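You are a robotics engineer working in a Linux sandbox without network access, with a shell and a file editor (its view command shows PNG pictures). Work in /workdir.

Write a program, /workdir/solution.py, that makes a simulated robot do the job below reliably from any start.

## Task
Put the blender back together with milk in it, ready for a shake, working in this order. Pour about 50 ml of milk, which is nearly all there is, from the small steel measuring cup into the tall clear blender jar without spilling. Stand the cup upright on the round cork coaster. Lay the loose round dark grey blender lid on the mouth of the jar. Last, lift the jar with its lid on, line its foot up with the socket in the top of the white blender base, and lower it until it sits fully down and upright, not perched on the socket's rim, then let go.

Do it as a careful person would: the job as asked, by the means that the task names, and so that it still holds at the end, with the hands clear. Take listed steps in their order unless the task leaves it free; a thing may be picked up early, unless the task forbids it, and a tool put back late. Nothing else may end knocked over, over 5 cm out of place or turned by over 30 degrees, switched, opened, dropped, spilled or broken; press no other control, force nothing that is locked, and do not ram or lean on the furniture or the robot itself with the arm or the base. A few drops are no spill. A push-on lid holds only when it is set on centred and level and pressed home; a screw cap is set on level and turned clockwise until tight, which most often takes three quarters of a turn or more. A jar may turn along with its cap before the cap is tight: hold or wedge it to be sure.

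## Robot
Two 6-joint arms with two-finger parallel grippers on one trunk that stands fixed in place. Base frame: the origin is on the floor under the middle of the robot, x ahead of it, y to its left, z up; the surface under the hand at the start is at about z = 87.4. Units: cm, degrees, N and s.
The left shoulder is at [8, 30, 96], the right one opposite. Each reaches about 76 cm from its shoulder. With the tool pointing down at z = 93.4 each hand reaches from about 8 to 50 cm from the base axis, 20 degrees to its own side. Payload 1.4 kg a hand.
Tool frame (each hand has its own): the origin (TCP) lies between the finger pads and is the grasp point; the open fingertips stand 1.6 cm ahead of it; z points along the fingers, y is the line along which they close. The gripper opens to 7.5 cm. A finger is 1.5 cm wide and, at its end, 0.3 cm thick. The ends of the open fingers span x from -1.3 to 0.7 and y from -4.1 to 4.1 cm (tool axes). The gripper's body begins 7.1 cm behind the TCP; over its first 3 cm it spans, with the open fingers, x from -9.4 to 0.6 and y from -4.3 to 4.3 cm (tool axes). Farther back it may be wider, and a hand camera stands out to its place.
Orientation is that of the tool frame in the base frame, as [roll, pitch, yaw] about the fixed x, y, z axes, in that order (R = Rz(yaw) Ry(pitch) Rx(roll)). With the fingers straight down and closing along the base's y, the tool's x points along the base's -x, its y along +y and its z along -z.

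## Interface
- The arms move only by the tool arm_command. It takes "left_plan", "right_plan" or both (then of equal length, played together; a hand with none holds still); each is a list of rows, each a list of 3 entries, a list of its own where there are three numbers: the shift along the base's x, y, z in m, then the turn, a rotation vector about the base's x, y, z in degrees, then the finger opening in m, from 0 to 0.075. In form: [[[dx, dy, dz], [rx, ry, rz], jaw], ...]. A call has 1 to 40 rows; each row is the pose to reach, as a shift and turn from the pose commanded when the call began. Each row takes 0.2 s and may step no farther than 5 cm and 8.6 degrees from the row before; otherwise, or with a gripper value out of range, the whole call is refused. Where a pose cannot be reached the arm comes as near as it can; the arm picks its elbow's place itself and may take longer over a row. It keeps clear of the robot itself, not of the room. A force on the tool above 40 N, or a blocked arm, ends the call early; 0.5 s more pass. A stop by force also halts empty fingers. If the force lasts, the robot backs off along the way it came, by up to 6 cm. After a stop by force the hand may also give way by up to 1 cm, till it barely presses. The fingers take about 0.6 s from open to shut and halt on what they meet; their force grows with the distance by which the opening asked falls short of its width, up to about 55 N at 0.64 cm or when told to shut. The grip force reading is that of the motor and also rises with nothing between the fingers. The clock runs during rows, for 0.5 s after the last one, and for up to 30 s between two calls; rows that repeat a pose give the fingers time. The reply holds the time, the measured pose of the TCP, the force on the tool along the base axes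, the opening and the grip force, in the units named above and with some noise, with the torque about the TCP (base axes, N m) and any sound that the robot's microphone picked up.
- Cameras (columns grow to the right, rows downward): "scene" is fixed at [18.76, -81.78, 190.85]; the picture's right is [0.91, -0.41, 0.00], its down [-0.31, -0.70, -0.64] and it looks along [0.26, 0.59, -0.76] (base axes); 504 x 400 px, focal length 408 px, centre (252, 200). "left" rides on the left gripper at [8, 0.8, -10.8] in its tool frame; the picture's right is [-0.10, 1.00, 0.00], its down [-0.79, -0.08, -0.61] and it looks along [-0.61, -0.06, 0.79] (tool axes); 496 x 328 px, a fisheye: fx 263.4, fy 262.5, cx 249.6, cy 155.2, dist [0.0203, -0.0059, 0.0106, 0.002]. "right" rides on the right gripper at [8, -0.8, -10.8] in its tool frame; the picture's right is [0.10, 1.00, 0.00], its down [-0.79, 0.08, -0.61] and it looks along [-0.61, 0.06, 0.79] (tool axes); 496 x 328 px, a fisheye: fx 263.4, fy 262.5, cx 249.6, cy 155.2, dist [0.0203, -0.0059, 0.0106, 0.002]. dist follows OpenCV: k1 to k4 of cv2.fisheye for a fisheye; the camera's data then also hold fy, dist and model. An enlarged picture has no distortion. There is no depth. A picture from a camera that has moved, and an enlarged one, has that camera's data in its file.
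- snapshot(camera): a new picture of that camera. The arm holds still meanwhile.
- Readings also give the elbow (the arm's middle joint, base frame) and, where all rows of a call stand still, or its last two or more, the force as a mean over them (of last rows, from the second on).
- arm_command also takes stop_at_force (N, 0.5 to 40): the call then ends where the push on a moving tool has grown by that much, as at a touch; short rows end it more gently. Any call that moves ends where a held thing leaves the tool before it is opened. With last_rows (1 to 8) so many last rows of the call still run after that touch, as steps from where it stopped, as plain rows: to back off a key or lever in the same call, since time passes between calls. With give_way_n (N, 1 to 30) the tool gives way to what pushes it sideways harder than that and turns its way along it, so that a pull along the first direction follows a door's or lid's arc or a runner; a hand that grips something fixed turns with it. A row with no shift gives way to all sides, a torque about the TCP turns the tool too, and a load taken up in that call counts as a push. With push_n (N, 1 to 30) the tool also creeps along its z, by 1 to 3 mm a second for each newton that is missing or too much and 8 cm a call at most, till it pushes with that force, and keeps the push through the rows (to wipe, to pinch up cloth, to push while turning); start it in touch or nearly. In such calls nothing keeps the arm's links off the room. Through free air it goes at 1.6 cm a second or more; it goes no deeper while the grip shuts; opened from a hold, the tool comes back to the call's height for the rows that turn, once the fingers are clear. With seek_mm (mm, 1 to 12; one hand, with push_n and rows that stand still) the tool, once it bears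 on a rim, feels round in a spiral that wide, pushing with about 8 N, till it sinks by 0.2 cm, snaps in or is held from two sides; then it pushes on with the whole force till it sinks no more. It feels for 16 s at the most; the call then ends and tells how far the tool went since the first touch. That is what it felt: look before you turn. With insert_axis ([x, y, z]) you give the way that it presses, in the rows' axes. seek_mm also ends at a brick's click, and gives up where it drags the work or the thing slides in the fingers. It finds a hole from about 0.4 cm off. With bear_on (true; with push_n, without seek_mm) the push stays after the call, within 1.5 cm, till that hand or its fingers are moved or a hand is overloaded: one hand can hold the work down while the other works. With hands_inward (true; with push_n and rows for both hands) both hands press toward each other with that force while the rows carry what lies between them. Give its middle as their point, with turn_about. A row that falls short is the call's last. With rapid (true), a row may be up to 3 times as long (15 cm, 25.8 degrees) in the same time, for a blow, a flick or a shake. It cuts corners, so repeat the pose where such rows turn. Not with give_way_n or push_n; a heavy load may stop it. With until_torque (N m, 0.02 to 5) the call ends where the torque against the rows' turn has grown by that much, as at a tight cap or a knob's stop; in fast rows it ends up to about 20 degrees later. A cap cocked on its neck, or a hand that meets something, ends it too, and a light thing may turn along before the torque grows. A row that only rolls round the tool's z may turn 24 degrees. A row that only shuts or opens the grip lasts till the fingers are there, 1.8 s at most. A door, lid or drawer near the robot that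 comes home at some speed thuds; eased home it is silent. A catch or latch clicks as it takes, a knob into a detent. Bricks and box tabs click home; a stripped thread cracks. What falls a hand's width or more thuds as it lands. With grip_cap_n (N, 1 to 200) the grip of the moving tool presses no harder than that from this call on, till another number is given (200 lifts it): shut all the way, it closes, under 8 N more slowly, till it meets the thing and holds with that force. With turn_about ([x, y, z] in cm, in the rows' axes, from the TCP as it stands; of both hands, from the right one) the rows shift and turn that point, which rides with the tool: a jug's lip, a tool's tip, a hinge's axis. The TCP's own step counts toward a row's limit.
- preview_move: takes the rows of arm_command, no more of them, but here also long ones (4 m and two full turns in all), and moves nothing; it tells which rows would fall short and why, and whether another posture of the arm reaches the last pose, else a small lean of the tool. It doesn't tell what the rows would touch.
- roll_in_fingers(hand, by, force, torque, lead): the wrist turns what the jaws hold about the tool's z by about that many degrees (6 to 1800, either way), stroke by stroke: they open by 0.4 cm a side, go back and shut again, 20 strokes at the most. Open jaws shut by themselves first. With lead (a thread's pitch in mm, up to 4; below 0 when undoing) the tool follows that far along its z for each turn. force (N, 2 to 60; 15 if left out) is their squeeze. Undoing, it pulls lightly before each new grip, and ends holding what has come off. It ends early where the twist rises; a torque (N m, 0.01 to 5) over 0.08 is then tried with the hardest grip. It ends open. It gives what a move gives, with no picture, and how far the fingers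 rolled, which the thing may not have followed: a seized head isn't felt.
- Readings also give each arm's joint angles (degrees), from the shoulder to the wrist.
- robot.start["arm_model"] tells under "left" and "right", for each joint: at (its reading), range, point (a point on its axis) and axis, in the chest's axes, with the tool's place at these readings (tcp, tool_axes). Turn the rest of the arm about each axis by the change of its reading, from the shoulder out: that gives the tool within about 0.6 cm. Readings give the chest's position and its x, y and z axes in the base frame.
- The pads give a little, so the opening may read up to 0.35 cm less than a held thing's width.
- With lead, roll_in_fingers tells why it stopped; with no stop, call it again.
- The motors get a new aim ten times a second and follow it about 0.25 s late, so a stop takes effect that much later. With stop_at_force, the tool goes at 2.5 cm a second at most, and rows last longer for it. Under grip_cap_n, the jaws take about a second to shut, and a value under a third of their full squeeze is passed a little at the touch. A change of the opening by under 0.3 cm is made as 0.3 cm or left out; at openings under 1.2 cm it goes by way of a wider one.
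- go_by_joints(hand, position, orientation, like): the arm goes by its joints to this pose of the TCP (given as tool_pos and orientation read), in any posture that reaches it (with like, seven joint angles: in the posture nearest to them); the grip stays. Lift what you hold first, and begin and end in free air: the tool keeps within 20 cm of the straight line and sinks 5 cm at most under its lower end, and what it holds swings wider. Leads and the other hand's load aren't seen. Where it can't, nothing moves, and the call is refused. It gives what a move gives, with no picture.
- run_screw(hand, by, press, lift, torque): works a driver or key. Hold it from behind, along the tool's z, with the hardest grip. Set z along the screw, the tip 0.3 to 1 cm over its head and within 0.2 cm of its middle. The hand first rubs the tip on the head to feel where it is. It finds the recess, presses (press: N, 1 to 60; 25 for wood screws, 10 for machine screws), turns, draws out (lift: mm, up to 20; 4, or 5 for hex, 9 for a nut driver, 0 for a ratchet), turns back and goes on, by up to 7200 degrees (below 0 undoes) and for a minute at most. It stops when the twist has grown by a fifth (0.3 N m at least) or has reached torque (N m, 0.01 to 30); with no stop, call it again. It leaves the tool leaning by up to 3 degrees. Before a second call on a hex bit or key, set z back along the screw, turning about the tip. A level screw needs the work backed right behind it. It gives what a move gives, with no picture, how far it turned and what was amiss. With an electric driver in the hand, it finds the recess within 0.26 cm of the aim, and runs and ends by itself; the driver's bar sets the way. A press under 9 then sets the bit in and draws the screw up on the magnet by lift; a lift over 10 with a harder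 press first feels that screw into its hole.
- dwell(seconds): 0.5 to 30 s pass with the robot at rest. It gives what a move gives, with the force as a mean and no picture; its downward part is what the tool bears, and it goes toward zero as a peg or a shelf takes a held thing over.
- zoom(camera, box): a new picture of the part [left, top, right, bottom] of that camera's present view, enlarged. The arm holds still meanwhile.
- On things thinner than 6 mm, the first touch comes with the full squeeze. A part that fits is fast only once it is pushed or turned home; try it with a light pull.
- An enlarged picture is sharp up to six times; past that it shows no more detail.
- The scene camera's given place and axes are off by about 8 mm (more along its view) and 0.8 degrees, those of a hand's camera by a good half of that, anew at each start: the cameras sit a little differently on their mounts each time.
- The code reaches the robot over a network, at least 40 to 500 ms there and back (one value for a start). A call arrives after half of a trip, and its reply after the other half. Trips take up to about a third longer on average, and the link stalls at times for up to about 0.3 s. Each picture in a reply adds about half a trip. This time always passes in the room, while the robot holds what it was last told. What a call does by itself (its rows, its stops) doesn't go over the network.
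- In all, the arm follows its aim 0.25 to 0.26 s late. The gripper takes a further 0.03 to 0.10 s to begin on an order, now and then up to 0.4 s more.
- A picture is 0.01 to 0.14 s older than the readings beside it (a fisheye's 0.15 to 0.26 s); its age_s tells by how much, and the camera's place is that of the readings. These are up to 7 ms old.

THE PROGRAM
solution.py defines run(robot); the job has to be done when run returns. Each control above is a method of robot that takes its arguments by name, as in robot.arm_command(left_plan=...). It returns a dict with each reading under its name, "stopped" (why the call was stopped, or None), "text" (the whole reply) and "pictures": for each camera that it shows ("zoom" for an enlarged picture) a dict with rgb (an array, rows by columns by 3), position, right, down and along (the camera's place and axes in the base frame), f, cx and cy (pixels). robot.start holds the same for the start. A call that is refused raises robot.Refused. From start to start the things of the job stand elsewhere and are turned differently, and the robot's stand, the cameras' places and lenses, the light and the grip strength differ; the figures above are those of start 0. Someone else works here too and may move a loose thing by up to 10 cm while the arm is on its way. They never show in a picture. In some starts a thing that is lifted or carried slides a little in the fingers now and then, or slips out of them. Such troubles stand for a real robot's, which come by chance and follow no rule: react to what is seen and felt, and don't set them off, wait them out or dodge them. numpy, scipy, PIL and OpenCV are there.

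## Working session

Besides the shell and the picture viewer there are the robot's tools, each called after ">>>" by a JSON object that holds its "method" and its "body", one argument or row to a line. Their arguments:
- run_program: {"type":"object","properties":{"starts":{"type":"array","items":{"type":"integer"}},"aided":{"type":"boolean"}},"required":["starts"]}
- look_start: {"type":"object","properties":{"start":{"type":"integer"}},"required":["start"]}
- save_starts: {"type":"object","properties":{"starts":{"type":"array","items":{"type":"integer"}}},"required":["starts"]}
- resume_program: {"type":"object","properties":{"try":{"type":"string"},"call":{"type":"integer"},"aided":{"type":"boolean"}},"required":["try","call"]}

Start 0 reads:
time_s: 0.0
left_tool_pos: [30.54, 30.24, 88.53]
left_orientation: [179.5, 0.0, 179.9]
left_contact_force: [0.1, -0.2, -0.7]
left_ft_torque: [0.0, 0.0, 0.01]
left_gripper_width: 7.49
left_grip_force: 0.0
left_joint angles: [-0.1, 7.9, 0.0, 118.2, 53.9, 90.5, -0.2]
left_elbow: [11.59, 29.97, 122.19]
right_tool_pos: [24.58, -59.61, 88.67]
right_orientation: [179.9, 0.2, 179.8]
right_contact_force: [-0.3, 0.3, 0.7]
right_ft_torque: [0.02, -0.02, 0.01]
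right_gripper_width: 7.49
right_grip_force: 0.1
right_joint angles: [-52.3, 25.3, 0.0, 95.0, 59.7, 89.8, -52.1]
right_elbow: [14.1, -40.5, 119.89]
chest position: [-0.01, 0.01, 96.0]
chest axes: [[1.0, 0.0, 0.0], [0.0, 1.0, 0.0], [0.0, 0.0, 1.0]]
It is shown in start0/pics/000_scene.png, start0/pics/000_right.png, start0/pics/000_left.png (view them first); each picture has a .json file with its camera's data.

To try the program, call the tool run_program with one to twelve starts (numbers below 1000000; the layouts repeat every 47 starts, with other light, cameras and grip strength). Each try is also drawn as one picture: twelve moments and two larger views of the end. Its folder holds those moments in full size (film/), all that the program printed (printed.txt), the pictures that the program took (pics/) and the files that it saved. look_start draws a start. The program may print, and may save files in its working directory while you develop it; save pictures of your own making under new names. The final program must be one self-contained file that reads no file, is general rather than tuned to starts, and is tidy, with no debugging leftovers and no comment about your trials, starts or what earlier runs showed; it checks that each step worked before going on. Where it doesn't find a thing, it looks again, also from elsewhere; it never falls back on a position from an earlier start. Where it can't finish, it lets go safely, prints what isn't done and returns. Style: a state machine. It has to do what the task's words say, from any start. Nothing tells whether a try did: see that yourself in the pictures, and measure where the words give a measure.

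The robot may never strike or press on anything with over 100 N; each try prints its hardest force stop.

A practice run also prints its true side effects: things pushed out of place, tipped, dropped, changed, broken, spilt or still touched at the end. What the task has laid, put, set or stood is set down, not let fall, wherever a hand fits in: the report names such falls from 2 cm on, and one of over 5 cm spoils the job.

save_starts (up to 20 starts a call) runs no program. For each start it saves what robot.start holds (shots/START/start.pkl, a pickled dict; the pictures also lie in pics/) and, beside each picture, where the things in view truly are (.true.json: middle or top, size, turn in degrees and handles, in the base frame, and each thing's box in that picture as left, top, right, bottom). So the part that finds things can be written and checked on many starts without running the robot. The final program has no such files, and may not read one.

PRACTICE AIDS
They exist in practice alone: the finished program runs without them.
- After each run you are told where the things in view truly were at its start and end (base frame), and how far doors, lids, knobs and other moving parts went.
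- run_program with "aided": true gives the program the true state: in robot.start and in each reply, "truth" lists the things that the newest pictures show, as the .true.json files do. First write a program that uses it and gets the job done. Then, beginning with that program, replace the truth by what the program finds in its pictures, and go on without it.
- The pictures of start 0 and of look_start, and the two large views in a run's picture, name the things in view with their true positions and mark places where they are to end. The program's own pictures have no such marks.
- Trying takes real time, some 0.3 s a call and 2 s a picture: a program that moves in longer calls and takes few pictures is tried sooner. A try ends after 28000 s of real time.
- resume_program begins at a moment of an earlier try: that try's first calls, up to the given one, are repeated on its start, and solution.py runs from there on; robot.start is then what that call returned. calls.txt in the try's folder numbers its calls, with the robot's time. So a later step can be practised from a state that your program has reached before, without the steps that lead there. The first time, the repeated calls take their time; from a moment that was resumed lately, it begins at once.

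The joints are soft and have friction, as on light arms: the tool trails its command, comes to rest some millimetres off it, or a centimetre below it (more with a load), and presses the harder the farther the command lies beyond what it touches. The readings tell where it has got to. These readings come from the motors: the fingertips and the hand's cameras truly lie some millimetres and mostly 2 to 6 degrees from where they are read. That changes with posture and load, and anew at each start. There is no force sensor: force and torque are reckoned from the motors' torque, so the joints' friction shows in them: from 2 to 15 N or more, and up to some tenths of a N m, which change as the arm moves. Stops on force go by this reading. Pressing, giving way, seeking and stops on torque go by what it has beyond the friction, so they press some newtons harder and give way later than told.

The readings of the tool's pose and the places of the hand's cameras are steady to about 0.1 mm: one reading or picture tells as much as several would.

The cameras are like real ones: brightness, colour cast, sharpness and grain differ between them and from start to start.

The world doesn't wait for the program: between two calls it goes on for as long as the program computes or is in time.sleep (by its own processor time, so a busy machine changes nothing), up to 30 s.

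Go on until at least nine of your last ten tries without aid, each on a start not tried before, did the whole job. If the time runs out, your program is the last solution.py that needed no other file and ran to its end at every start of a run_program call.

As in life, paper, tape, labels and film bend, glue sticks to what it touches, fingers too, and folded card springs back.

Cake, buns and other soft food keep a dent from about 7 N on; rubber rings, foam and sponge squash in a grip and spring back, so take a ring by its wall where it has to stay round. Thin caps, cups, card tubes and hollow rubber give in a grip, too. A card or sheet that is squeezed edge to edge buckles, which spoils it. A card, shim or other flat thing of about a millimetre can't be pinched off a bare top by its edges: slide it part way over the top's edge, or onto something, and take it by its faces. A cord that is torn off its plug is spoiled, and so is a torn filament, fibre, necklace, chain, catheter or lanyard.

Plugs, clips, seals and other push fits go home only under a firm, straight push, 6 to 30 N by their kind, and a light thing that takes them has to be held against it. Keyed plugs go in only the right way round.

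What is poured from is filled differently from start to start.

```bash
cd /workdir; ls -laR . | head -50; cat start0/pics/*.json; nproc; free -g; python3 -c "import cv2, scipy, numpy; print(cv2.__version__, scipy.__version__, numpy.__version__)"; python3 --version
```

```text
.:
total 16
drwxr-xr-x  4 agent agent 4096 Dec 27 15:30 .
drwxr-xr-x 22 root  root  4096 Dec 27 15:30 ..
drwxr-xr-x  2 agent agent 4096 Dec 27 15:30 pics
drwxr-xr-x  3 agent agent 4096 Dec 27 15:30 start0

./pics:
total 8
drwxr-xr-x 2 agent agent 4096 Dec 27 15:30 .
drwxr-xr-x 4 agent agent 4096 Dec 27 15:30 ..

./start0:
total 12
drwxr-xr-x 3 agent agent 4096 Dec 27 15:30 .
drwxr-xr-x 4 agent agent 4096 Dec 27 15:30 ..
drwxr-xr-x 2 agent agent 4096 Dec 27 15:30 pics

./start0/pics:
total 824
drwxr-xr-x 2 agent agent   4096 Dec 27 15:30 .
drwxr-xr-x 3 agent agent   4096 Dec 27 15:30 ..
-rw-r--r-- 1 agent agent    266 Jan  1  1970 000_left.json
-rw-r--r-- 1 agent agent 218130 Jan  1  1970 000_left.png
-rw-r--r-- 1 agent agent    271 Jan  1  1970 000_right.json
-rw-r--r-- 1 agent agent 259337 Jan  1  1970 000_right.png
-rw-r--r-- 1 agent agent    196 Jan  1  1970 000_scene.json
-rw-r--r-- 1 agent agent 337644 Jan  1  1970 000_scene.png
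{"position": [22.49, 30.8, 99.34], "right": [0.0999, 0.995, 0.0089], "down": [0.7879, -0.0846, 0.61], "along": [0.6076, -0.054, -0.7924], "f": 263.4, "cx": 249.6, "cy": 155.2, "fy": 262.5, "dist": [0.0203, -0.0059, 0.0106, 0.002], "model": "fisheye", "age_s": 0.232}{"position": [16.61, -60.44, 99.48], "right": [-0.0938, 0.9956, 0.0009], "down": [0.7863, 0.0735, 0.6134], "along": [0.6107, 0.0582, -0.7897], "f": 263.4, "cx": 249.6, "cy": 155.2, "fy": 262.5, "dist": [0.0203, -0.0059, 0.0106, 0.002], "model": "fisheye", "age_s": 0.231}{"position": [18.76, -81.78, 190.85], "right": [0.9128, -0.4085, 0.0], "down": [-0.3124, -0.6982, -0.6441], "along": [0.2631, 0.588, -0.7649], "f": 408.5, "cx": 252.0, "cy": 200.0, "age_s": 0.035}2
               total        used        free      shared  buff/cache   available
Mem:               3           0           3           0           0           3
Swap:              0           0           0
4.12.0 1.16.1 2.3.5
Python 3.13.15
```

View /workdir/start0/pics/000_scene.png

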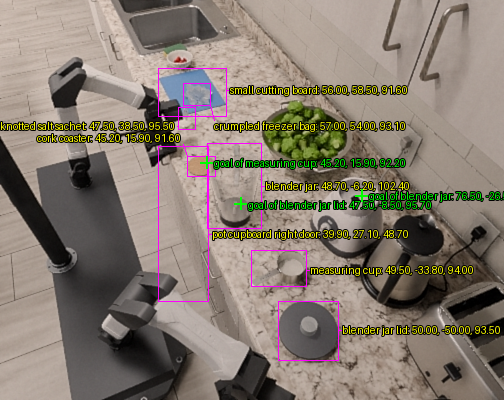

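View /workdir/start0/pics/000_right.png

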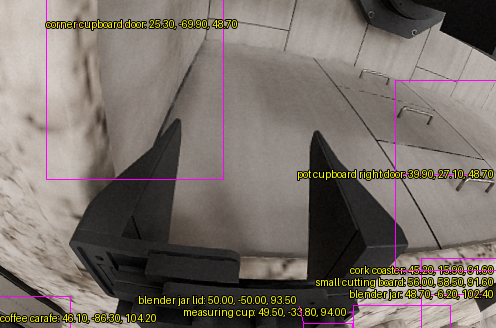

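View /workdir/start0/pics/000_left.png

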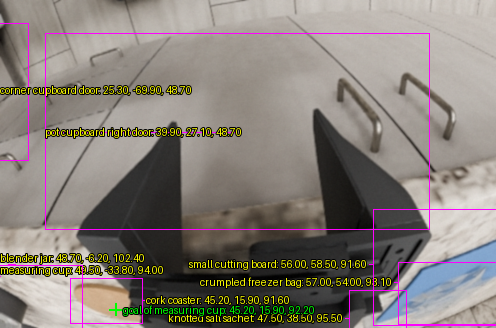

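>>> {"method": "save_starts", "body": {
  "starts": [0,1,2,3,4,5,6,7,8,9,10,11,12,13,14,15,16,17,18,19]
}}

```text
shots/0: start.pkl, pics/000_scene.true.json, pics/000_right.true.json, pics/000_left.true.json
shots/1: start.pkl, pics/000_scene.true.json, pics/000_right.true.json, pics/000_left.true.json
shots/2: start.pkl, pics/000_scene.true.json, pics/000_right.true.json, pics/000_left.true.json
shots/3: start.pkl, pics/000_scene.true.json, pics/000_right.true.json, pics/000_left.true.json
shots/4: start.pkl, pics/000_scene.true.json, pics/000_right.true.json, pics/000_left.true.json
shots/5: start.pkl, pics/000_scene.true.json, pics/000_right.true.json, pics/000_left.true.json
shots/6: start.pkl, pics/000_scene.true.json, pics/000_right.true.json, pics/000_left.true.json
shots/7: start.pkl, pics/000_scene.true.json, pics/000_right.true.json, pics/000_left.true.json
shots/8: start.pkl, pics/000_scene.true.json, pics/000_right.true.json, pics/000_left.true.json
shots/9: start.pkl, pics/000_scene.true.json, pics/000_right.true.json, pics/000_left.true.json
shots/10: start.pkl, pics/000_scene.true.json, pics/000_right.true.json, pics/000_left.true.json
shots/11: start.pkl, pics/000_scene.true.json, pics/000_right.true.json, pics/000_left.true.json
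shots/12: start.pkl, pics/000_scene.true.json, pics/000_right.true.json, pics/000_left.true.json
shots/13: start.pkl, pics/000_scene.true.json, pics/000_right.true.json, pics/000_left.true.json
shots/14: start.pkl, pics/000_scene.true.json, pics/000_right.true.json, pics/000_left.true.json
shots/15: start.pkl, pics/000_scene.true.json, pics/000_right.true.json, pics/000_left.true.json
shots/16: start.pkl, pics/000_scene.true.json, pics/000_right.true.json, pics/000_left.true.json
shots/17: start.pkl, pics/000_scene.true.json, pics/000_right.true.json, pics/000_left.true.json
shots/18: start.pkl, pics/000_scene.true.json, pics/000_right.true.json, pics/000_left.true.json
shots/19: start.pkl, pics/000_scene.true.json, pics/000_right.true.json, pics/000_left.true.json
```

>>> {"method": "save_starts", "body": {
  "starts": [20,21,22,23,24,25,26,27,28,29,30,31,32,33,34,35,36,37,38,39]
}}

```text
shots/20: start.pkl, pics/000_scene.true.json, pics/000_right.true.json, pics/000_left.true.json
shots/21: start.pkl, pics/000_scene.true.json, pics/000_right.true.json, pics/000_left.true.json
shots/22: start.pkl, pics/000_scene.true.json, pics/000_right.true.json, pics/000_left.true.json
shots/23: start.pkl, pics/000_scene.true.json, pics/000_right.true.json, pics/000_left.true.json
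shots/24: start.pkl, pics/000_scene.true.json, pics/000_right.true.json, pics/000_left.true.json
shots/25: start.pkl, pics/000_scene.true.json, pics/000_right.true.json, pics/000_left.true.json
shots/26: start.pkl, pics/000_scene.true.json, pics/000_right.true.json, pics/000_left.true.json
shots/27: start.pkl, pics/000_scene.true.json, pics/000_right.true.json, pics/000_left.true.json
shots/28: start.pkl, pics/000_scene.true.json, pics/000_right.true.json, pics/000_left.true.json
shots/29: start.pkl, pics/000_scene.true.json, pics/000_right.true.json, pics/000_left.true.json
shots/30: start.pkl, pics/000_scene.true.json, pics/000_right.true.json, pics/000_left.true.json
shots/31: start.pkl, pics/000_scene.true.json, pics/000_right.true.json, pics/000_left.true.json
shots/32: start.pkl, pics/000_scene.true.json, pics/000_right.true.json, pics/000_left.true.json
shots/33: start.pkl, pics/000_scene.true.json, pics/000_right.true.json, pics/000_left.true.json
shots/34: start.pkl, pics/000_scene.true.json, pics/000_right.true.json, pics/000_left.true.json
shots/35: start.pkl, pics/000_scene.true.json, pics/000_right.true.json, pics/000_left.true.json
shots/36: start.pkl, pics/000_scene.true.json, pics/000_right.true.json, pics/000_left.true.json
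shots/37: start.pkl, pics/000_scene.true.json, pics/000_right.true.json, pics/000_left.true.json
shots/38: start.pkl, pics/000_scene.true.json, pics/000_right.true.json, pics/000_left.true.json
shots/39: start.pkl, pics/000_scene.true.json, pics/000_right.true.json, pics/000_left.true.json
```

```bash
cd /workdir; ls -R shots/0; cat shots/0/pics/000_scene.true.json; python3 -c "
import pickle
d=pickle.load(open('shots/0/start.pkl','rb'))
for k,v in d.items():
    if k=='pictures':
        for c,p in v.items(): print(c,{a:(b if a!='rgb' else b.shape) for a,b in p.items()})
    else: print(k,v)
"
```

```text
shots/0:
pics
start.pkl

shots/0/pics:
000_left.json
000_left.png
000_left.true.json
000_right.json
000_right.png
000_right.true.json
000_scene.json
000_scene.png
000_scene.true.json
{"time_s": 0.0, "things": [{"name": "measuring cup", "centre": [49.5, -33.8, 94.0], "size": [16.5, 7.8, 5.2], "yaw": -173.0, "tilt": 0, "foot_top_z": [91.4, 96.6], "handles": [[44.7, -34.4, 96.4]], "box": [251, 250, 306, 286]}, {"name": "blender jar", "centre": [48.7, -6.2, 102.4], "size": [19.6, 14.4, 22.0], "yaw": -117.0, "tilt": 0, "foot_top_z": [91.4, 113.4], "handles": [[52.4, 1.3, 105.4]], "box": [207, 143, 261, 228]}, {"name": "cork coaster", "centre": [45.2, 15.9, 91.6], "size": [9.6, 9.6, 0.5], "yaw": -55.0, "tilt": 0, "foot_top_z": [91.4, 91.9], "box": [187, 156, 215, 176]}, {"name": "blender jar lid", "centre": [50.0, -50.0, 93.5], "size": [15.0, 15.0, 4.2], "yaw": -180.0, "tilt": 0, "foot_top_z": [91.4, 95.6], "handles": [[50.0, -50.0, 94.4]], "box": [278, 301, 338, 360]}, {"name": "blender base jar seat", "top": [76.5, -26.5, 104.9], "size": [10.0, 10.0], "yaw": -80.0}, {"name": "knotted salt sachet", "centre": [47.5, 38.5, 95.5], "size": [6.5, 5.5, 8.2], "yaw": 180.0, "tilt":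 0, "foot_top_z": [91.4, 99.6], "box": [178, 107, 195, 129]}, {"name": "crumpled freezer bag", "centre": [57.0, 54.0, 93.1], "size": [12.0, 15.0, 2.5], "yaw": 180.0, "tilt": 0, "foot_top_z": [91.9, 94.4], "box": [183, 83, 210, 105]}, {"name": "coffee carafe", "centre": [46.1, -86.3, 104.2], "size": [19.7, 15.0, 16.4], "yaw": 138.0, "tilt": 0, "foot_top_z": [96.0, 112.4], "handles": [[39.9, -80.8, 106.0]]}, {"name": "small cutting board", "centre": [56.0, 58.5, 91.6], "size": [20.0, 28.0, 0.5], "yaw": -180.0, "tilt": 0, "foot_top_z": [91.4, 91.9], "box": [158, 68, 226, 116]}, {"name": "corner cupboard door", "centre": [25.3, -69.9, 48.7], "handles": [[16.5, -66.0, 76.7]], "moves": "turns", "axis": [0.0, 0.0, -1.0], "pivot": [38.4, -69.1, 10.0], "now": 0.0, "shut_open": [0.0, 100.0]}, {"name": "pot cupboard right door", "centre": [39.9, 27.1, 48.7], "handles": [[36.0, 41.9, 76.7]], "moves": "turns", "axis": [0.0, 0.0, 1.0], "pivot": [39.1, 7.9, 10.0], "now": 0.0, "shut_open": [0.0, 100.0], "box": [158, 146, 208, 301]}]}stopped None
text time_s: 0.0
left_tool_pos: [30.54, 30.24, 88.53]
left_orientation: [179.5, 0.0, 179.9]
left_contact_force: [0.1, -0.2, -0.7]
left_ft_torque: [0.0, 0.0, 0.01]
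left_gripper_width: 7.49
left_grip_force: 0.0
left_joint angles: [-0.1, 7.9, 0.0, 118.2, 53.9, 90.5, -0.2]
left_elbow: [11.59, 29.97, 122.19]
right_tool_pos: [24.58, -59.61, 88.67]
right_orientation: [179.9, 0.2, 179.8]
right_contact_force: [-0.3, 0.3, 0.7]
right_ft_torque: [0.02, -0.02, 0.01]
right_gripper_width: 7.49
right_grip_force: 0.1
right_joint angles: [-52.3, 25.3, 0.0, 95.0, 59.7, 89.8, -52.1]
right_elbow: [14.1, -40.5, 119.89]
chest position: [-0.01, 0.01, 96.0]
chest axes: [[1.0, 0.0, 0.0], [0.0, 1.0, 0.0], [0.0, 0.0, 1.0]]
time_s 0.0
left_tool_pos [30.54, 30.24, 88.53]
left_orientation [179.5, 0.0, 179.9]
left_contact_force [0.1, -0.2, -0.7]
left_ft_torque [0.0, 0.0, 0.01]
left_gripper_width 7.49
left_grip_force 0.0
left_joint angles [-0.1, 7.9, 0.0, 118.2, 53.9, 90.5, -0.2]
left_elbow [11.59, 29.97, 122.19]
right_tool_pos [24.58, -59.61, 88.67]
right_orientation [179.9, 0.2, 179.8]
right_contact_force [-0.3, 0.3, 0.7]
right_ft_torque [0.02, -0.02, 0.01]
right_gripper_width 7.49
right_grip_force 0.1
right_joint angles [-52.3, 25.3, 0.0, 95.0, 59.7, 89.8, -52.1]
right_elbow [14.1, -40.5, 119.89]
chest position [-0.01, 0.01, 96.0]
chest axes [[1.0, 0.0, 0.0], [0.0, 1.0, 0.0], [0.0, 0.0, 1.0]]
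scene {'position': array([ 18.76, -81.78, 190.85]), 'right': array([ 0.9128, -0.4085,  0.    ]), 'down': array([-0.3124, -0.6982, -0.6441]), 'along': array([ 0.2631,  0.588 , -0.7649]), 'f': 408.5, 'cx': 252.0, 'cy': 200.0, 'age_s': 0.035, 'rgb': (400, 504, 3)}
right {'position': array([ 16.61, -60.44,  99.48]), 'right': array([-9.380e-02,  9.956e-01,  9.000e-04]), 'down': array([0.7863, 0.0735, 0.6134]), 'along': array([ 0.6107,  0.0582, -0.7897]), 'f': 263.4, 'cx': 249.6, 'cy': 155.2, 'fy': 262.5, 'dist': array([ 0.0203, -0.0059,  0.0106,  0.002 ]), 'model': 'fisheye', 'age_s': 0.231, 'rgb': (328, 496, 3)}
left {'position': array([22.49, 30.8 , 99.34]), 'right': array([0.0999, 0.995 , 0.0089]), 'down': array([ 0.7879, -0.0846,  0.61  ]), 'along': array([ 0.6076, -0.054 , -0.7924]), 'f': 263.4, 'cx': 249.6, 'cy': 155.2, 'fy': 262.5, 'dist': array([ 0.0203, -0.0059,  0.0106,  0.002 ]), 'model': 'fisheye', 'age_s': 0.232, 'rgb': (328, 496, 3)}
arm_model {'left': {'at': [-0.15, 7.89, 0.0, 118.23, 53.9, 90.54, -0.22], 'range': [[-148.0, 173.0], [-88.0, 118.0], [0.0, 0.0], [2.0, 175.0], [-88.0, 88.0], [2.0, 178.0], [-118.0, 118.0]], 'point': [[6.0, 30.0, -4.09], [8.0, 30.0, 0.0], [8.0, 30.0, 0.0], [11.62, 30.01, 26.15], [34.95, 30.07, 16.56], [38.9, 30.09, 9.15], [34.95, 30.11, 5.63]], 'axis': [[0.0, 0.0, -1.0], [-0.0026, 1.0, 0.0], [0.0, 0.0, 0.0], [-0.0026, 1.0, 0.0], [-0.0026, 1.0, 0.0], [1.0, 0.0026, -0.0003], [0.0004, -0.0094, 1.0]], 'slides': [False, False, False, False, False, False, False], 'tcp': [30.54, 30.24, -7.47], 'tool_axes': [[-1.0, 0.0012, 0.0004], [0.0012, 1.0, 0.0094], [-0.0004, 0.0094, -1.0]]}, 'right': {'at': [-52.26, 25.28, 0.0, 94.96, 59.69, 89.8, -52.1], 'range': [[-148.0, 173.0], [-88.0, 118.0], [0.0, 0.0], [2.0, 175.0], [-88.0, 88.0], [2.0, 178.0],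 [-118.0, 118.0]], 'point': [[6.0, -30.0, -4.09], [7.23, -31.58, 0.0], [7.23, -31.58, 0.0], [14.13, -40.5, 23.87], [28.93, -59.62, 16.72], [31.36, -62.75, 9.32], [28.95, -59.63, 5.79]], 'axis': [[0.0, 0.0, 1.0], [0.7908, 0.6121, 0.0], [0.0, 0.0, 0.0], [0.7908, 0.6121, 0.0], [0.7908, 0.6121, 0.0], [-0.6121, 0.7908, -0.0012], [0.0034, 0.0012, -1.0]], 'slides': [False, False, False, False, False, False, False], 'tcp': [24.59, -59.6, -7.33], 'tool_axes': [[-1.0, 0.0027, -0.0034], [0.0027, 1.0, 0.0012], [0.0034, 0.0012, -1.0]]}}
```

>>> {"method": "save_starts", "body": {
  "starts": [40,41,42,43,44,45,46,47,48,49,50,51,52,53,54,55,56,57,58,59]
}}

```text
shots/40: start.pkl, pics/000_scene.true.json, pics/000_right.true.json, pics/000_left.true.json
shots/41: start.pkl, pics/000_scene.true.json, pics/000_right.true.json, pics/000_left.true.json
shots/42: start.pkl, pics/000_scene.true.json, pics/000_right.true.json, pics/000_left.true.json
shots/43: start.pkl, pics/000_scene.true.json, pics/000_right.true.json, pics/000_left.true.json
shots/44: start.pkl, pics/000_scene.true.json, pics/000_right.true.json, pics/000_left.true.json
shots/45: start.pkl, pics/000_scene.true.json, pics/000_right.true.json, pics/000_left.true.json
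shots/46: start.pkl, pics/000_scene.true.json, pics/000_right.true.json, pics/000_left.true.json
shots/47: start.pkl, pics/000_scene.true.json, pics/000_right.true.json, pics/000_left.true.json
shots/48: start.pkl, pics/000_scene.true.json, pics/000_right.true.json, pics/000_left.true.json
shots/49: start.pkl, pics/000_scene.true.json, pics/000_right.true.json, pics/000_left.true.json
shots/50: start.pkl, pics/000_scene.true.json, pics/000_right.true.json, pics/000_left.true.json
shots/51: start.pkl, pics/000_scene.true.json, pics/000_right.true.json, pics/000_left.true.json
shots/52: start.pkl, pics/000_scene.true.json, pics/000_right.true.json, pics/000_left.true.json
shots/53: start.pkl, pics/000_scene.true.json, pics/000_right.true.json, pics/000_left.true.json
shots/54: start.pkl, pics/000_scene.true.json, pics/000_right.true.json, pics/000_left.true.json
shots/55: start.pkl, pics/000_scene.true.json, pics/000_right.true.json, pics/000_left.true.json
shots/56: start.pkl, pics/000_scene.true.json, pics/000_right.true.json, pics/000_left.true.json
shots/57: start.pkl, pics/000_scene.true.json, pics/000_right.true.json, pics/000_left.true.json
shots/58: start.pkl, pics/000_scene.true.json, pics/000_right.true.json, pics/000_left.true.json
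shots/59: start.pkl, pics/000_scene.true.json, pics/000_right.true.json, pics/000_left.true.json
```

```bash
cd /workdir; mkdir -p dev; cat > dev/summ.py <<'E'
import pickle, json, sys, os
import numpy as np
for s in range(60):
    d=pickle.load(open(f'shots/{s}/start.pkl','rb'))
    t=json.load(open(f'shots/{s}/pics/000_scene.true.json'))['things']
    T={x['name']:x for x in t}
    def f(n):
        if n not in T: return 'NONE'
        x=T[n]; c=x.get('centre',x.get('top'))
        return '%5.1f %5.1f %5.1f y%4d'%(*c,x['yaw'])
    print('%2d'%s,'cup',f('measuring cup'),'|jar',f('blender jar'),'|co',f('cork coaster')[:11],'|lid',f('blender jar lid')[:11],'|seat',f('blender base jar seat'))
E
python3 dev/summ.py
```

```text
 0 cup  49.5 -33.8  94.0 y-173 |jar  48.7  -6.2 102.4 y-117 |co  45.2  15.9 |lid  50.0 -50.0 |seat  76.5 -26.5 104.9 y -80
 1 cup  50.4 -29.4  94.0 y-177 |jar  54.6 -15.0 102.4 y 180 |co  43.8  11.4 |lid  50.0 -55.0 |seat  76.5 -31.5 104.9 y -80
 2 cup  43.0 -24.0  94.0 y 155 |jar  51.0  -0.4 102.4 y  87 |co  50.4  17.3 |lid  50.0 -40.0 |seat  76.5 -16.5 104.9 y -80
 3 cup  50.4 -25.2  94.0 y   1 |jar  46.8  -2.9 102.4 y -39 |co  53.5  19.0 |lid  50.0 -40.0 |seat  76.5 -16.5 104.9 y -80
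 4 cup  51.2 -21.0  94.0 y  -3 |jar  50.9  -1.4 102.4 y  88 |co  49.8  24.1 |lid  50.0 -40.0 |seat  76.5 -16.5 104.9 y -80
 5 cup  51.0 -33.7  94.0 y  -6 |jar  46.4 -11.7 102.4 y 156 |co  52.4   6.8 |lid  50.0 -50.0 |seat  76.5 -26.5 104.9 y -80
 6 cup  44.5 -17.5  94.0 y 174 |jar  47.5  -0.5 102.4 y -18 |co  49.8  19.6 |lid  50.0 -40.0 |seat  76.5 -16.5 104.9 y -80
 7 cup  41.9 -29.7  94.0 y 168 |jar  44.4  -7.5 102.4 y  73 |co  44.3  15.3 |lid  45.0 -45.0 |seat  71.5 -21.5 104.9 y -80
 8 cup  48.3 -18.3  94.0 y   7 |jar  54.6   0.0 102.4 y 180 |co  49.2  25.1 |lid  50.0 -40.0 |seat  76.5 -16.5 104.9 y -80
 9 cup  42.9 -26.9  94.0 y  40 |jar  39.7  -6.4 102.4 y -16 |co  36.6  18.7 |lid  45.0 -45.0 |seat  71.5 -21.5 104.9 y -80
10 cup  51.5 -31.9  94.0 y  34 |jar  46.8 -11.0 102.4 y -13 |co  48.7  12.3 |lid  50.0 -50.0 |seat  76.5 -26.5 104.9 y -80
11 cup  48.9 -18.0  94.0 y-156 |jar  46.4   1.3 102.4 y -21 |co  47.6  19.4 |lid  50.0 -40.0 |seat  76.5 -16.5 104.9 y -80
12 cup  41.9 -29.1  94.0 y -75 |jar  45.0 -10.8 102.4 y  -2 |co  49.9   5.8 |lid  50.0 -50.0 |seat  76.5 -26.5 104.9 y -80
13 cup  50.6 -22.2  94.0 y  97 |jar  51.0  -0.7 102.4 y -87 |co  41.8  24.5 |lid  50.0 -40.0 |seat  76.5 -16.5 104.9 y -80
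14 cup  43.6 -30.4  94.0 y-170 |jar  46.6 -16.4 102.4 y   6 |co  41.8  16.7 |lid  50.0 -50.0 |seat  76.5 -26.5 104.9 y -80
15 cup  50.0 -20.5  94.0 y -59 |jar  54.6   0.0 102.4 y 180 |co  53.5  16.0 |lid  50.0 -40.0 |seat  76.5 -16.5 104.9 y -80
16 cup  51.9 -21.4  94.0 y 136 |jar  48.9  -2.3 102.4 y -13 |co  43.8  23.2 |lid  50.0 -40.0 |seat  76.5 -16.5 104.9 y -80
17 cup  51.1 -23.1  94.0 y-166 |jar  49.9  -1.8 102.4 y  81 |co  54.0  21.6 |lid  50.0 -40.0 |seat  76.5 -16.5 104.9 y -80
18 cup  50.3 -28.4  94.0 y -73 |jar  45.1  -9.4 102.4 y 173 |co  48.6  11.1 |lid  50.0 -50.0 |seat  76.5 -26.5 104.9 y -80
19 cup  43.9 -18.5  94.0 y  90 |jar  54.6   0.0 102.4 y 180 |co  45.1  17.8 |lid  50.0 -40.0 |seat  76.5 -16.5 104.9 y -80
20 cup  52.2 -28.6  94.0 y-178 |jar  47.8 -12.1 102.4 y  -8 |co  45.0   4.7 |lid  50.0 -50.0 |seat  76.5 -26.5 104.9 y -80
21 cup  51.4 -22.5  94.0 y-173 |jar  44.5  -5.4 102.4 y  98 |co  53.5  19.3 |lid  50.0 -40.0 |seat  76.5 -16.5 104.9 y -80
22 cup  45.0 -25.6  94.0 y 104 |jar  54.6  -5.0 102.4 y 180 |co  50.1  14.8 |lid  50.0 -45.0 |seat  76.5 -21.5 104.9 y -80
23 cup  46.8 -14.3  94.0 y 131 |jar  49.3   5.0 102.4 y-168 |co  51.3  23.9 |lid  50.0 -40.0 |seat  76.5 -16.5 104.9 y -80
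24 cup  51.5 -30.7  94.0 y-173 |jar  54.6 -15.0 102.4 y 180 |co  45.4  15.2 |lid  50.0 -55.0 |seat  76.5 -31.5 104.9 y -80
25 cup  43.3 -23.9  94.0 y  21 |jar  52.6  -0.2 102.4 y -92 |co  53.5  20.3 |lid  50.0 -40.0 |seat  76.5 -16.5 104.9 y -80
26 cup  42.4 -20.3  94.0 y  64 |jar  54.6   0.0 102.4 y 180 |co  41.6  25.1 |lid  50.0 -40.0 |seat  76.5 -16.5 104.9 y -80
27 cup  47.1 -19.2  94.0 y 102 |jar  54.6   0.0 102.4 y 180 |co  41.4  28.7 |lid  50.0 -40.0 |seat  76.5 -16.5 104.9 y -80
28 cup  47.6 -30.9  94.0 y  10 |jar  49.8 -12.0 102.4 y -74 |co  52.7  11.0 |lid  50.0 -50.0 |seat  76.5 -26.5 104.9 y -80
29 cup  44.7 -23.8  94.0 y-170 |jar  54.6 -10.0 102.4 y 180 |co  50.7  11.2 |lid  50.0 -50.0 |seat  76.5 -26.5 104.9 y -80
30 cup  45.9 -27.7  94.0 y  -1 |jar  46.5 -11.0 102.4 y  85 |co  46.2  15.6 |lid  50.0 -50.0 |seat  76.5 -26.5 104.9 y -80
31 cup  50.8 -35.2  94.0 y 170 |jar  45.8 -10.0 102.4 y 163 |co  53.2  12.8 |lid  50.0 -50.0 |seat  76.5 -26.5 104.9 y -80
32 cup  47.8 -21.2  94.0 y  -3 |jar  47.4  -5.0 102.4 y -94 |co  43.3  23.0 |lid  50.0 -40.0 |seat  76.5 -16.5 104.9 y -80
33 cup  44.5 -21.6  94.0 y  37 |jar  48.8   1.8 102.4 y-175 |co  52.1  23.2 |lid  50.0 -40.0 |seat  76.5 -16.5 104.9 y -80
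34 cup  48.8 -22.4  94.0 y 175 |jar  48.1  -4.1 102.4 y  14 |co  50.9  13.6 |lid  50.0 -50.0 |seat  76.5 -26.5 104.9 y -80
35 cup  47.8 -18.4  94.0 y  95 |jar  54.6   0.0 102.4 y 180 |co  48.6  15.3 |lid  50.0 -40.0 |seat  76.5 -16.5 104.9 y -80
36 cup  51.5 -32.3  94.0 y -93 |jar  44.7 -10.1 102.4 y-180 |co  44.1   8.4 |lid  50.0 -50.0 |seat  76.5 -26.5 104.9 y -80
37 cup  50.2 -24.1  94.0 y -19 |jar  43.8  -3.7 102.4 y -91 |co  46.7  20.0 |lid  50.0 -40.0 |seat  76.5 -16.5 104.9 y -80
38 cup  45.4 -21.1  94.0 y-145 |jar  42.6  12.1 102.4 y -88 |co  45.5  28.7 |lid  50.0 -40.0 |seat  76.5 -16.5 104.9 y -80
39 cup  47.9 -28.8  94.0 y -79 |jar  49.3 -10.2 102.4 y 175 |co  44.2   8.1 |lid  50.0 -50.0 |seat  76.5 -26.5 104.9 y -80
40 cup  42.9 -26.3  94.0 y  88 |jar  46.6  -4.6 102.4 y 177 |co  45.2  19.3 |lid  50.0 -45.0 |seat  76.5 -21.5 104.9 y -80
41 cup  46.7 -25.1  94.0 y -20 |jar  49.6  -5.0 102.4 y 180 |co  38.2  23.2 |lid  45.0 -45.0 |seat  71.5 -21.5 104.9 y -80
42 cup  42.5 -24.6  94.0 y 164 |jar  49.6 -10.0 102.4 y 180 |co  42.9  15.6 |lid  45.0 -50.0 |seat  71.5 -26.5 104.9 y -80
43 cup  47.0 -25.5  94.0 y 168 |jar  46.6  -9.0 102.4 y-176 |co  43.6  19.1 |lid  50.0 -50.0 |seat  76.5 -26.5 104.9 y -80
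44 cup  51.0 -21.2  94.0 y-126 |jar  49.0  -2.5 102.4 y-178 |co  49.6  28.8 |lid  50.0 -40.0 |seat  76.5 -16.5 104.9 y -80
45 cup  48.6 -15.6  94.0 y-172 |jar  48.8  -0.5 102.4 y 172 |co  51.9  21.9 |lid  50.0 -40.0 |seat  76.5 -16.5 104.9 y -80
46 cup  48.1 -30.7  94.0 y -11 |jar  45.6  -6.7 102.4 y   7 |co  52.0  10.7 |lid  50.0 -50.0 |seat  76.5 -26.5 104.9 y -80
47 cup  49.5 -33.8  94.0 y-173 |jar  48.7  -6.2 102.4 y-117 |co  45.2  15.9 |lid  50.0 -50.0 |seat  76.5 -26.5 104.9 y -80
48 cup  50.4 -29.4  94.0 y-177 |jar  54.6 -15.0 102.4 y 180 |co  43.8  11.4 |lid  50.0 -55.0 |seat  76.5 -31.5 104.9 y -80
49 cup  43.0 -24.0  94.0 y 155 |jar  51.0  -0.4 102.4 y  87 |co  50.4  17.3 |lid  50.0 -40.0 |seat  76.5 -16.5 104.9 y -80
50 cup  50.4 -25.2  94.0 y   1 |jar  46.8  -2.9 102.4 y -39 |co  53.5  19.0 |lid  50.0 -40.0 |seat  76.5 -16.5 104.9 y -80
51 cup  51.2 -21.0  94.0 y  -3 |jar  50.9  -1.4 102.4 y  88 |co  49.8  24.1 |lid  50.0 -40.0 |seat  76.5 -16.5 104.9 y -80
52 cup  51.0 -33.7  94.0 y  -6 |jar  46.4 -11.7 102.4 y 156 |co  52.4   6.8 |lid  50.0 -50.0 |seat  76.5 -26.5 104.9 y -80
53 cup  44.5 -17.5  94.0 y 174 |jar  47.5  -0.5 102.4 y -18 |co  49.8  19.6 |lid  50.0 -40.0 |seat  76.5 -16.5 104.9 y -80
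54 cup  41.9 -29.7  94.0 y 168 |jar  44.4  -7.5 102.4 y  73 |co  44.3  15.3 |lid  45.0 -45.0 |seat  71.5 -21.5 104.9 y -80
55 cup  48.3 -18.3  94.0 y   7 |jar  54.6   0.0 102.4 y 180 |co  49.2  25.1 |lid  50.0 -40.0 |seat  76.5 -16.5 104.9 y -80
56 cup  42.9 -26.9  94.0 y  40 |jar  39.7  -6.4 102.4 y -16 |co  36.6  18.7 |lid  45.0 -45.0 |seat  71.5 -21.5 104.9 y -80
57 cup  51.5 -31.9  94.0 y  34 |jar  46.8 -11.0 102.4 y -13 |co  48.7  12.3 |lid  50.0 -50.0 |seat  76.5 -26.5 104.9 y -80
58 cup  48.9 -18.0  94.0 y-156 |jar  46.4   1.3 102.4 y -21 |co  47.6  19.4 |lid  50.0 -40.0 |seat  76.5 -16.5 104.9 y -80
59 cup  41.9 -29.1  94.0 y -75 |jar  45.0 -10.8 102.4 y  -2 |co  49.9   5.8 |lid  50.0 -50.0 |seat  76.5 -26.5 104.9 y -80
```

```bash
cd /workdir; cat > dev/mont.py <<'E'
import pickle, sys, cv2, numpy as np
def load(s): return pickle.load(open(f'/workdir/shots/{s}/start.pkl','rb'))
if __name__=='__main__':
    ss=[int(x) for x in sys.argv[2:]]
    ims=[load(s)['pictures']['scene']['rgb'].copy() for s in ss]
    for im,s in zip(ims,ss): cv2.putText(im,str(s),(5,20),0,0.7,(255,255,0),2)
    while len(ims)%3: ims.append(ims[0]*0)
    m=np.vstack([np.hstack(ims[i:i+3]) for i in range(0,len(ims),3)])
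    cv2.imwrite(sys.argv[1],m[...,::-1])
E
python3 dev/mont.py dev/m.png 0 1 2 3 4 5 6 7 8
python3 - <<'E'
import sys; sys.path.insert(0,'/workdir/dev')
from mont import *
im=load(0)['pictures']['scene']['rgb']
cv2.imwrite('/workdir/dev/a.png',cv2.resize(im[100:380,160:480],None,fx=4,fy=4,interpolation=cv2.INTER_CUBIC)[...,::-1])
for s in range(0,47,3):
    d=load(s); p=d['pictures']['scene']; print(s,p['position'],p['along'],p['f'],d['left_tool_pos'],d['right_tool_pos'],d['chest position'])
E
```

```text
0 [ 18.76 -81.78 190.85] [ 0.2631  0.588  -0.7649] 408.5 [30.54, 30.24, 88.53] [24.58, -59.61, 88.67] [-0.01, 0.01, 96.0]
3 [ 22.   -61.09 195.09] [ 0.2377  0.4862 -0.8409] 427.3 [30.71, 30.22, 88.53] [30.67, -30.14, 88.45] [0.0, 0.02, 96.0]
6 [ 21.86  47.2  192.15] [ 0.2126 -0.5067 -0.8355] 386.1 [30.77, 29.81, 88.51] [30.6, -29.91, 88.43] [-0.0, 0.0, 96.0]
9 [ 25.28 -63.76 193.53] [ 0.1653  0.4814 -0.8608] 398.5 [30.62, 30.12, 103.36] [23.8, -46.12, 103.41] [-0.01, -0.0, 96.01]
12 [  9.11  93.48 190.19] [ 0.249  -0.7413 -0.6233] 496.8 [30.23, 30.03, 89.14] [29.17, -37.73, 88.44] [0.01, 0.01, 96.0]
15 [ 20.79  61.29 179.1 ] [ 0.2481 -0.6331 -0.7332] 377.3 [30.75, 30.22, 88.51] [30.67, -30.26, 88.43] [-0.0, 0.01, 96.01]
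18 [  3.5  -50.48 199.43] [ 0.3836  0.3444 -0.8569] 502.2 [30.74, 30.09, 88.47] [30.73, -30.0, 88.46] [-0.01, -0.0, 95.97]
21 [ 47.75  50.59 194.99] [-0.0347 -0.5392 -0.8415] 450.2 [30.69, 29.83, 88.65] [30.94, -30.09, 88.64] [-0.0, -0.02, 96.0]
24 [ 11.8  -65.34 199.58] [ 0.3303  0.4086 -0.8508] 444.0 [30.67, 30.01, 88.48] [30.74, -30.0, 88.43] [-0.0, 0.0, 95.99]
27 [  2.99 -41.55 193.11] [ 0.4703  0.3442 -0.8126] 457.9 [30.65, 30.18, 88.47] [30.64, -30.04, 88.42] [0.01, 0.01, 95.98]
30 [ 37.6   63.7  229.34] [ 0.0716 -0.5357 -0.8414] 549.5 [30.52, 30.22, 88.73] [28.99, -37.48, 88.42] [0.01, -0.02, 95.98]
33 [ 15.14  58.99 177.83] [ 0.2663 -0.6341 -0.726 ] 373.9 [30.62, 30.01, 88.43] [28.98, -37.71, 88.43] [-0.0, -0.01, 96.01]
36 [ 37.18  59.17 186.01] [ 0.0585 -0.6903 -0.7211] 503.7 [30.72, 29.74, 88.46] [30.61, -30.24, 88.43] [0.0, -0.0, 96.0]
39 [   3.16 -105.7   206.46] [ 0.3162  0.6313 -0.7082] 549.5 [30.27, 30.18, 88.48] [30.53, -30.05, 88.43] [-0.0, -0.01, 96.0]
42 [ 10.69 -62.29 192.39] [ 0.3196  0.4495 -0.8341] 399.1 [30.57, 30.18, 103.32] [23.69, -46.27, 103.45] [-0.01, 0.01, 96.0]
45 [-20.62 -73.17 208.62] [ 0.4913  0.4882 -0.7213] 549.5 [30.6, 30.04, 88.45] [30.56, -30.0, 88.42] [0.02, -0.01, 96.0]
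```

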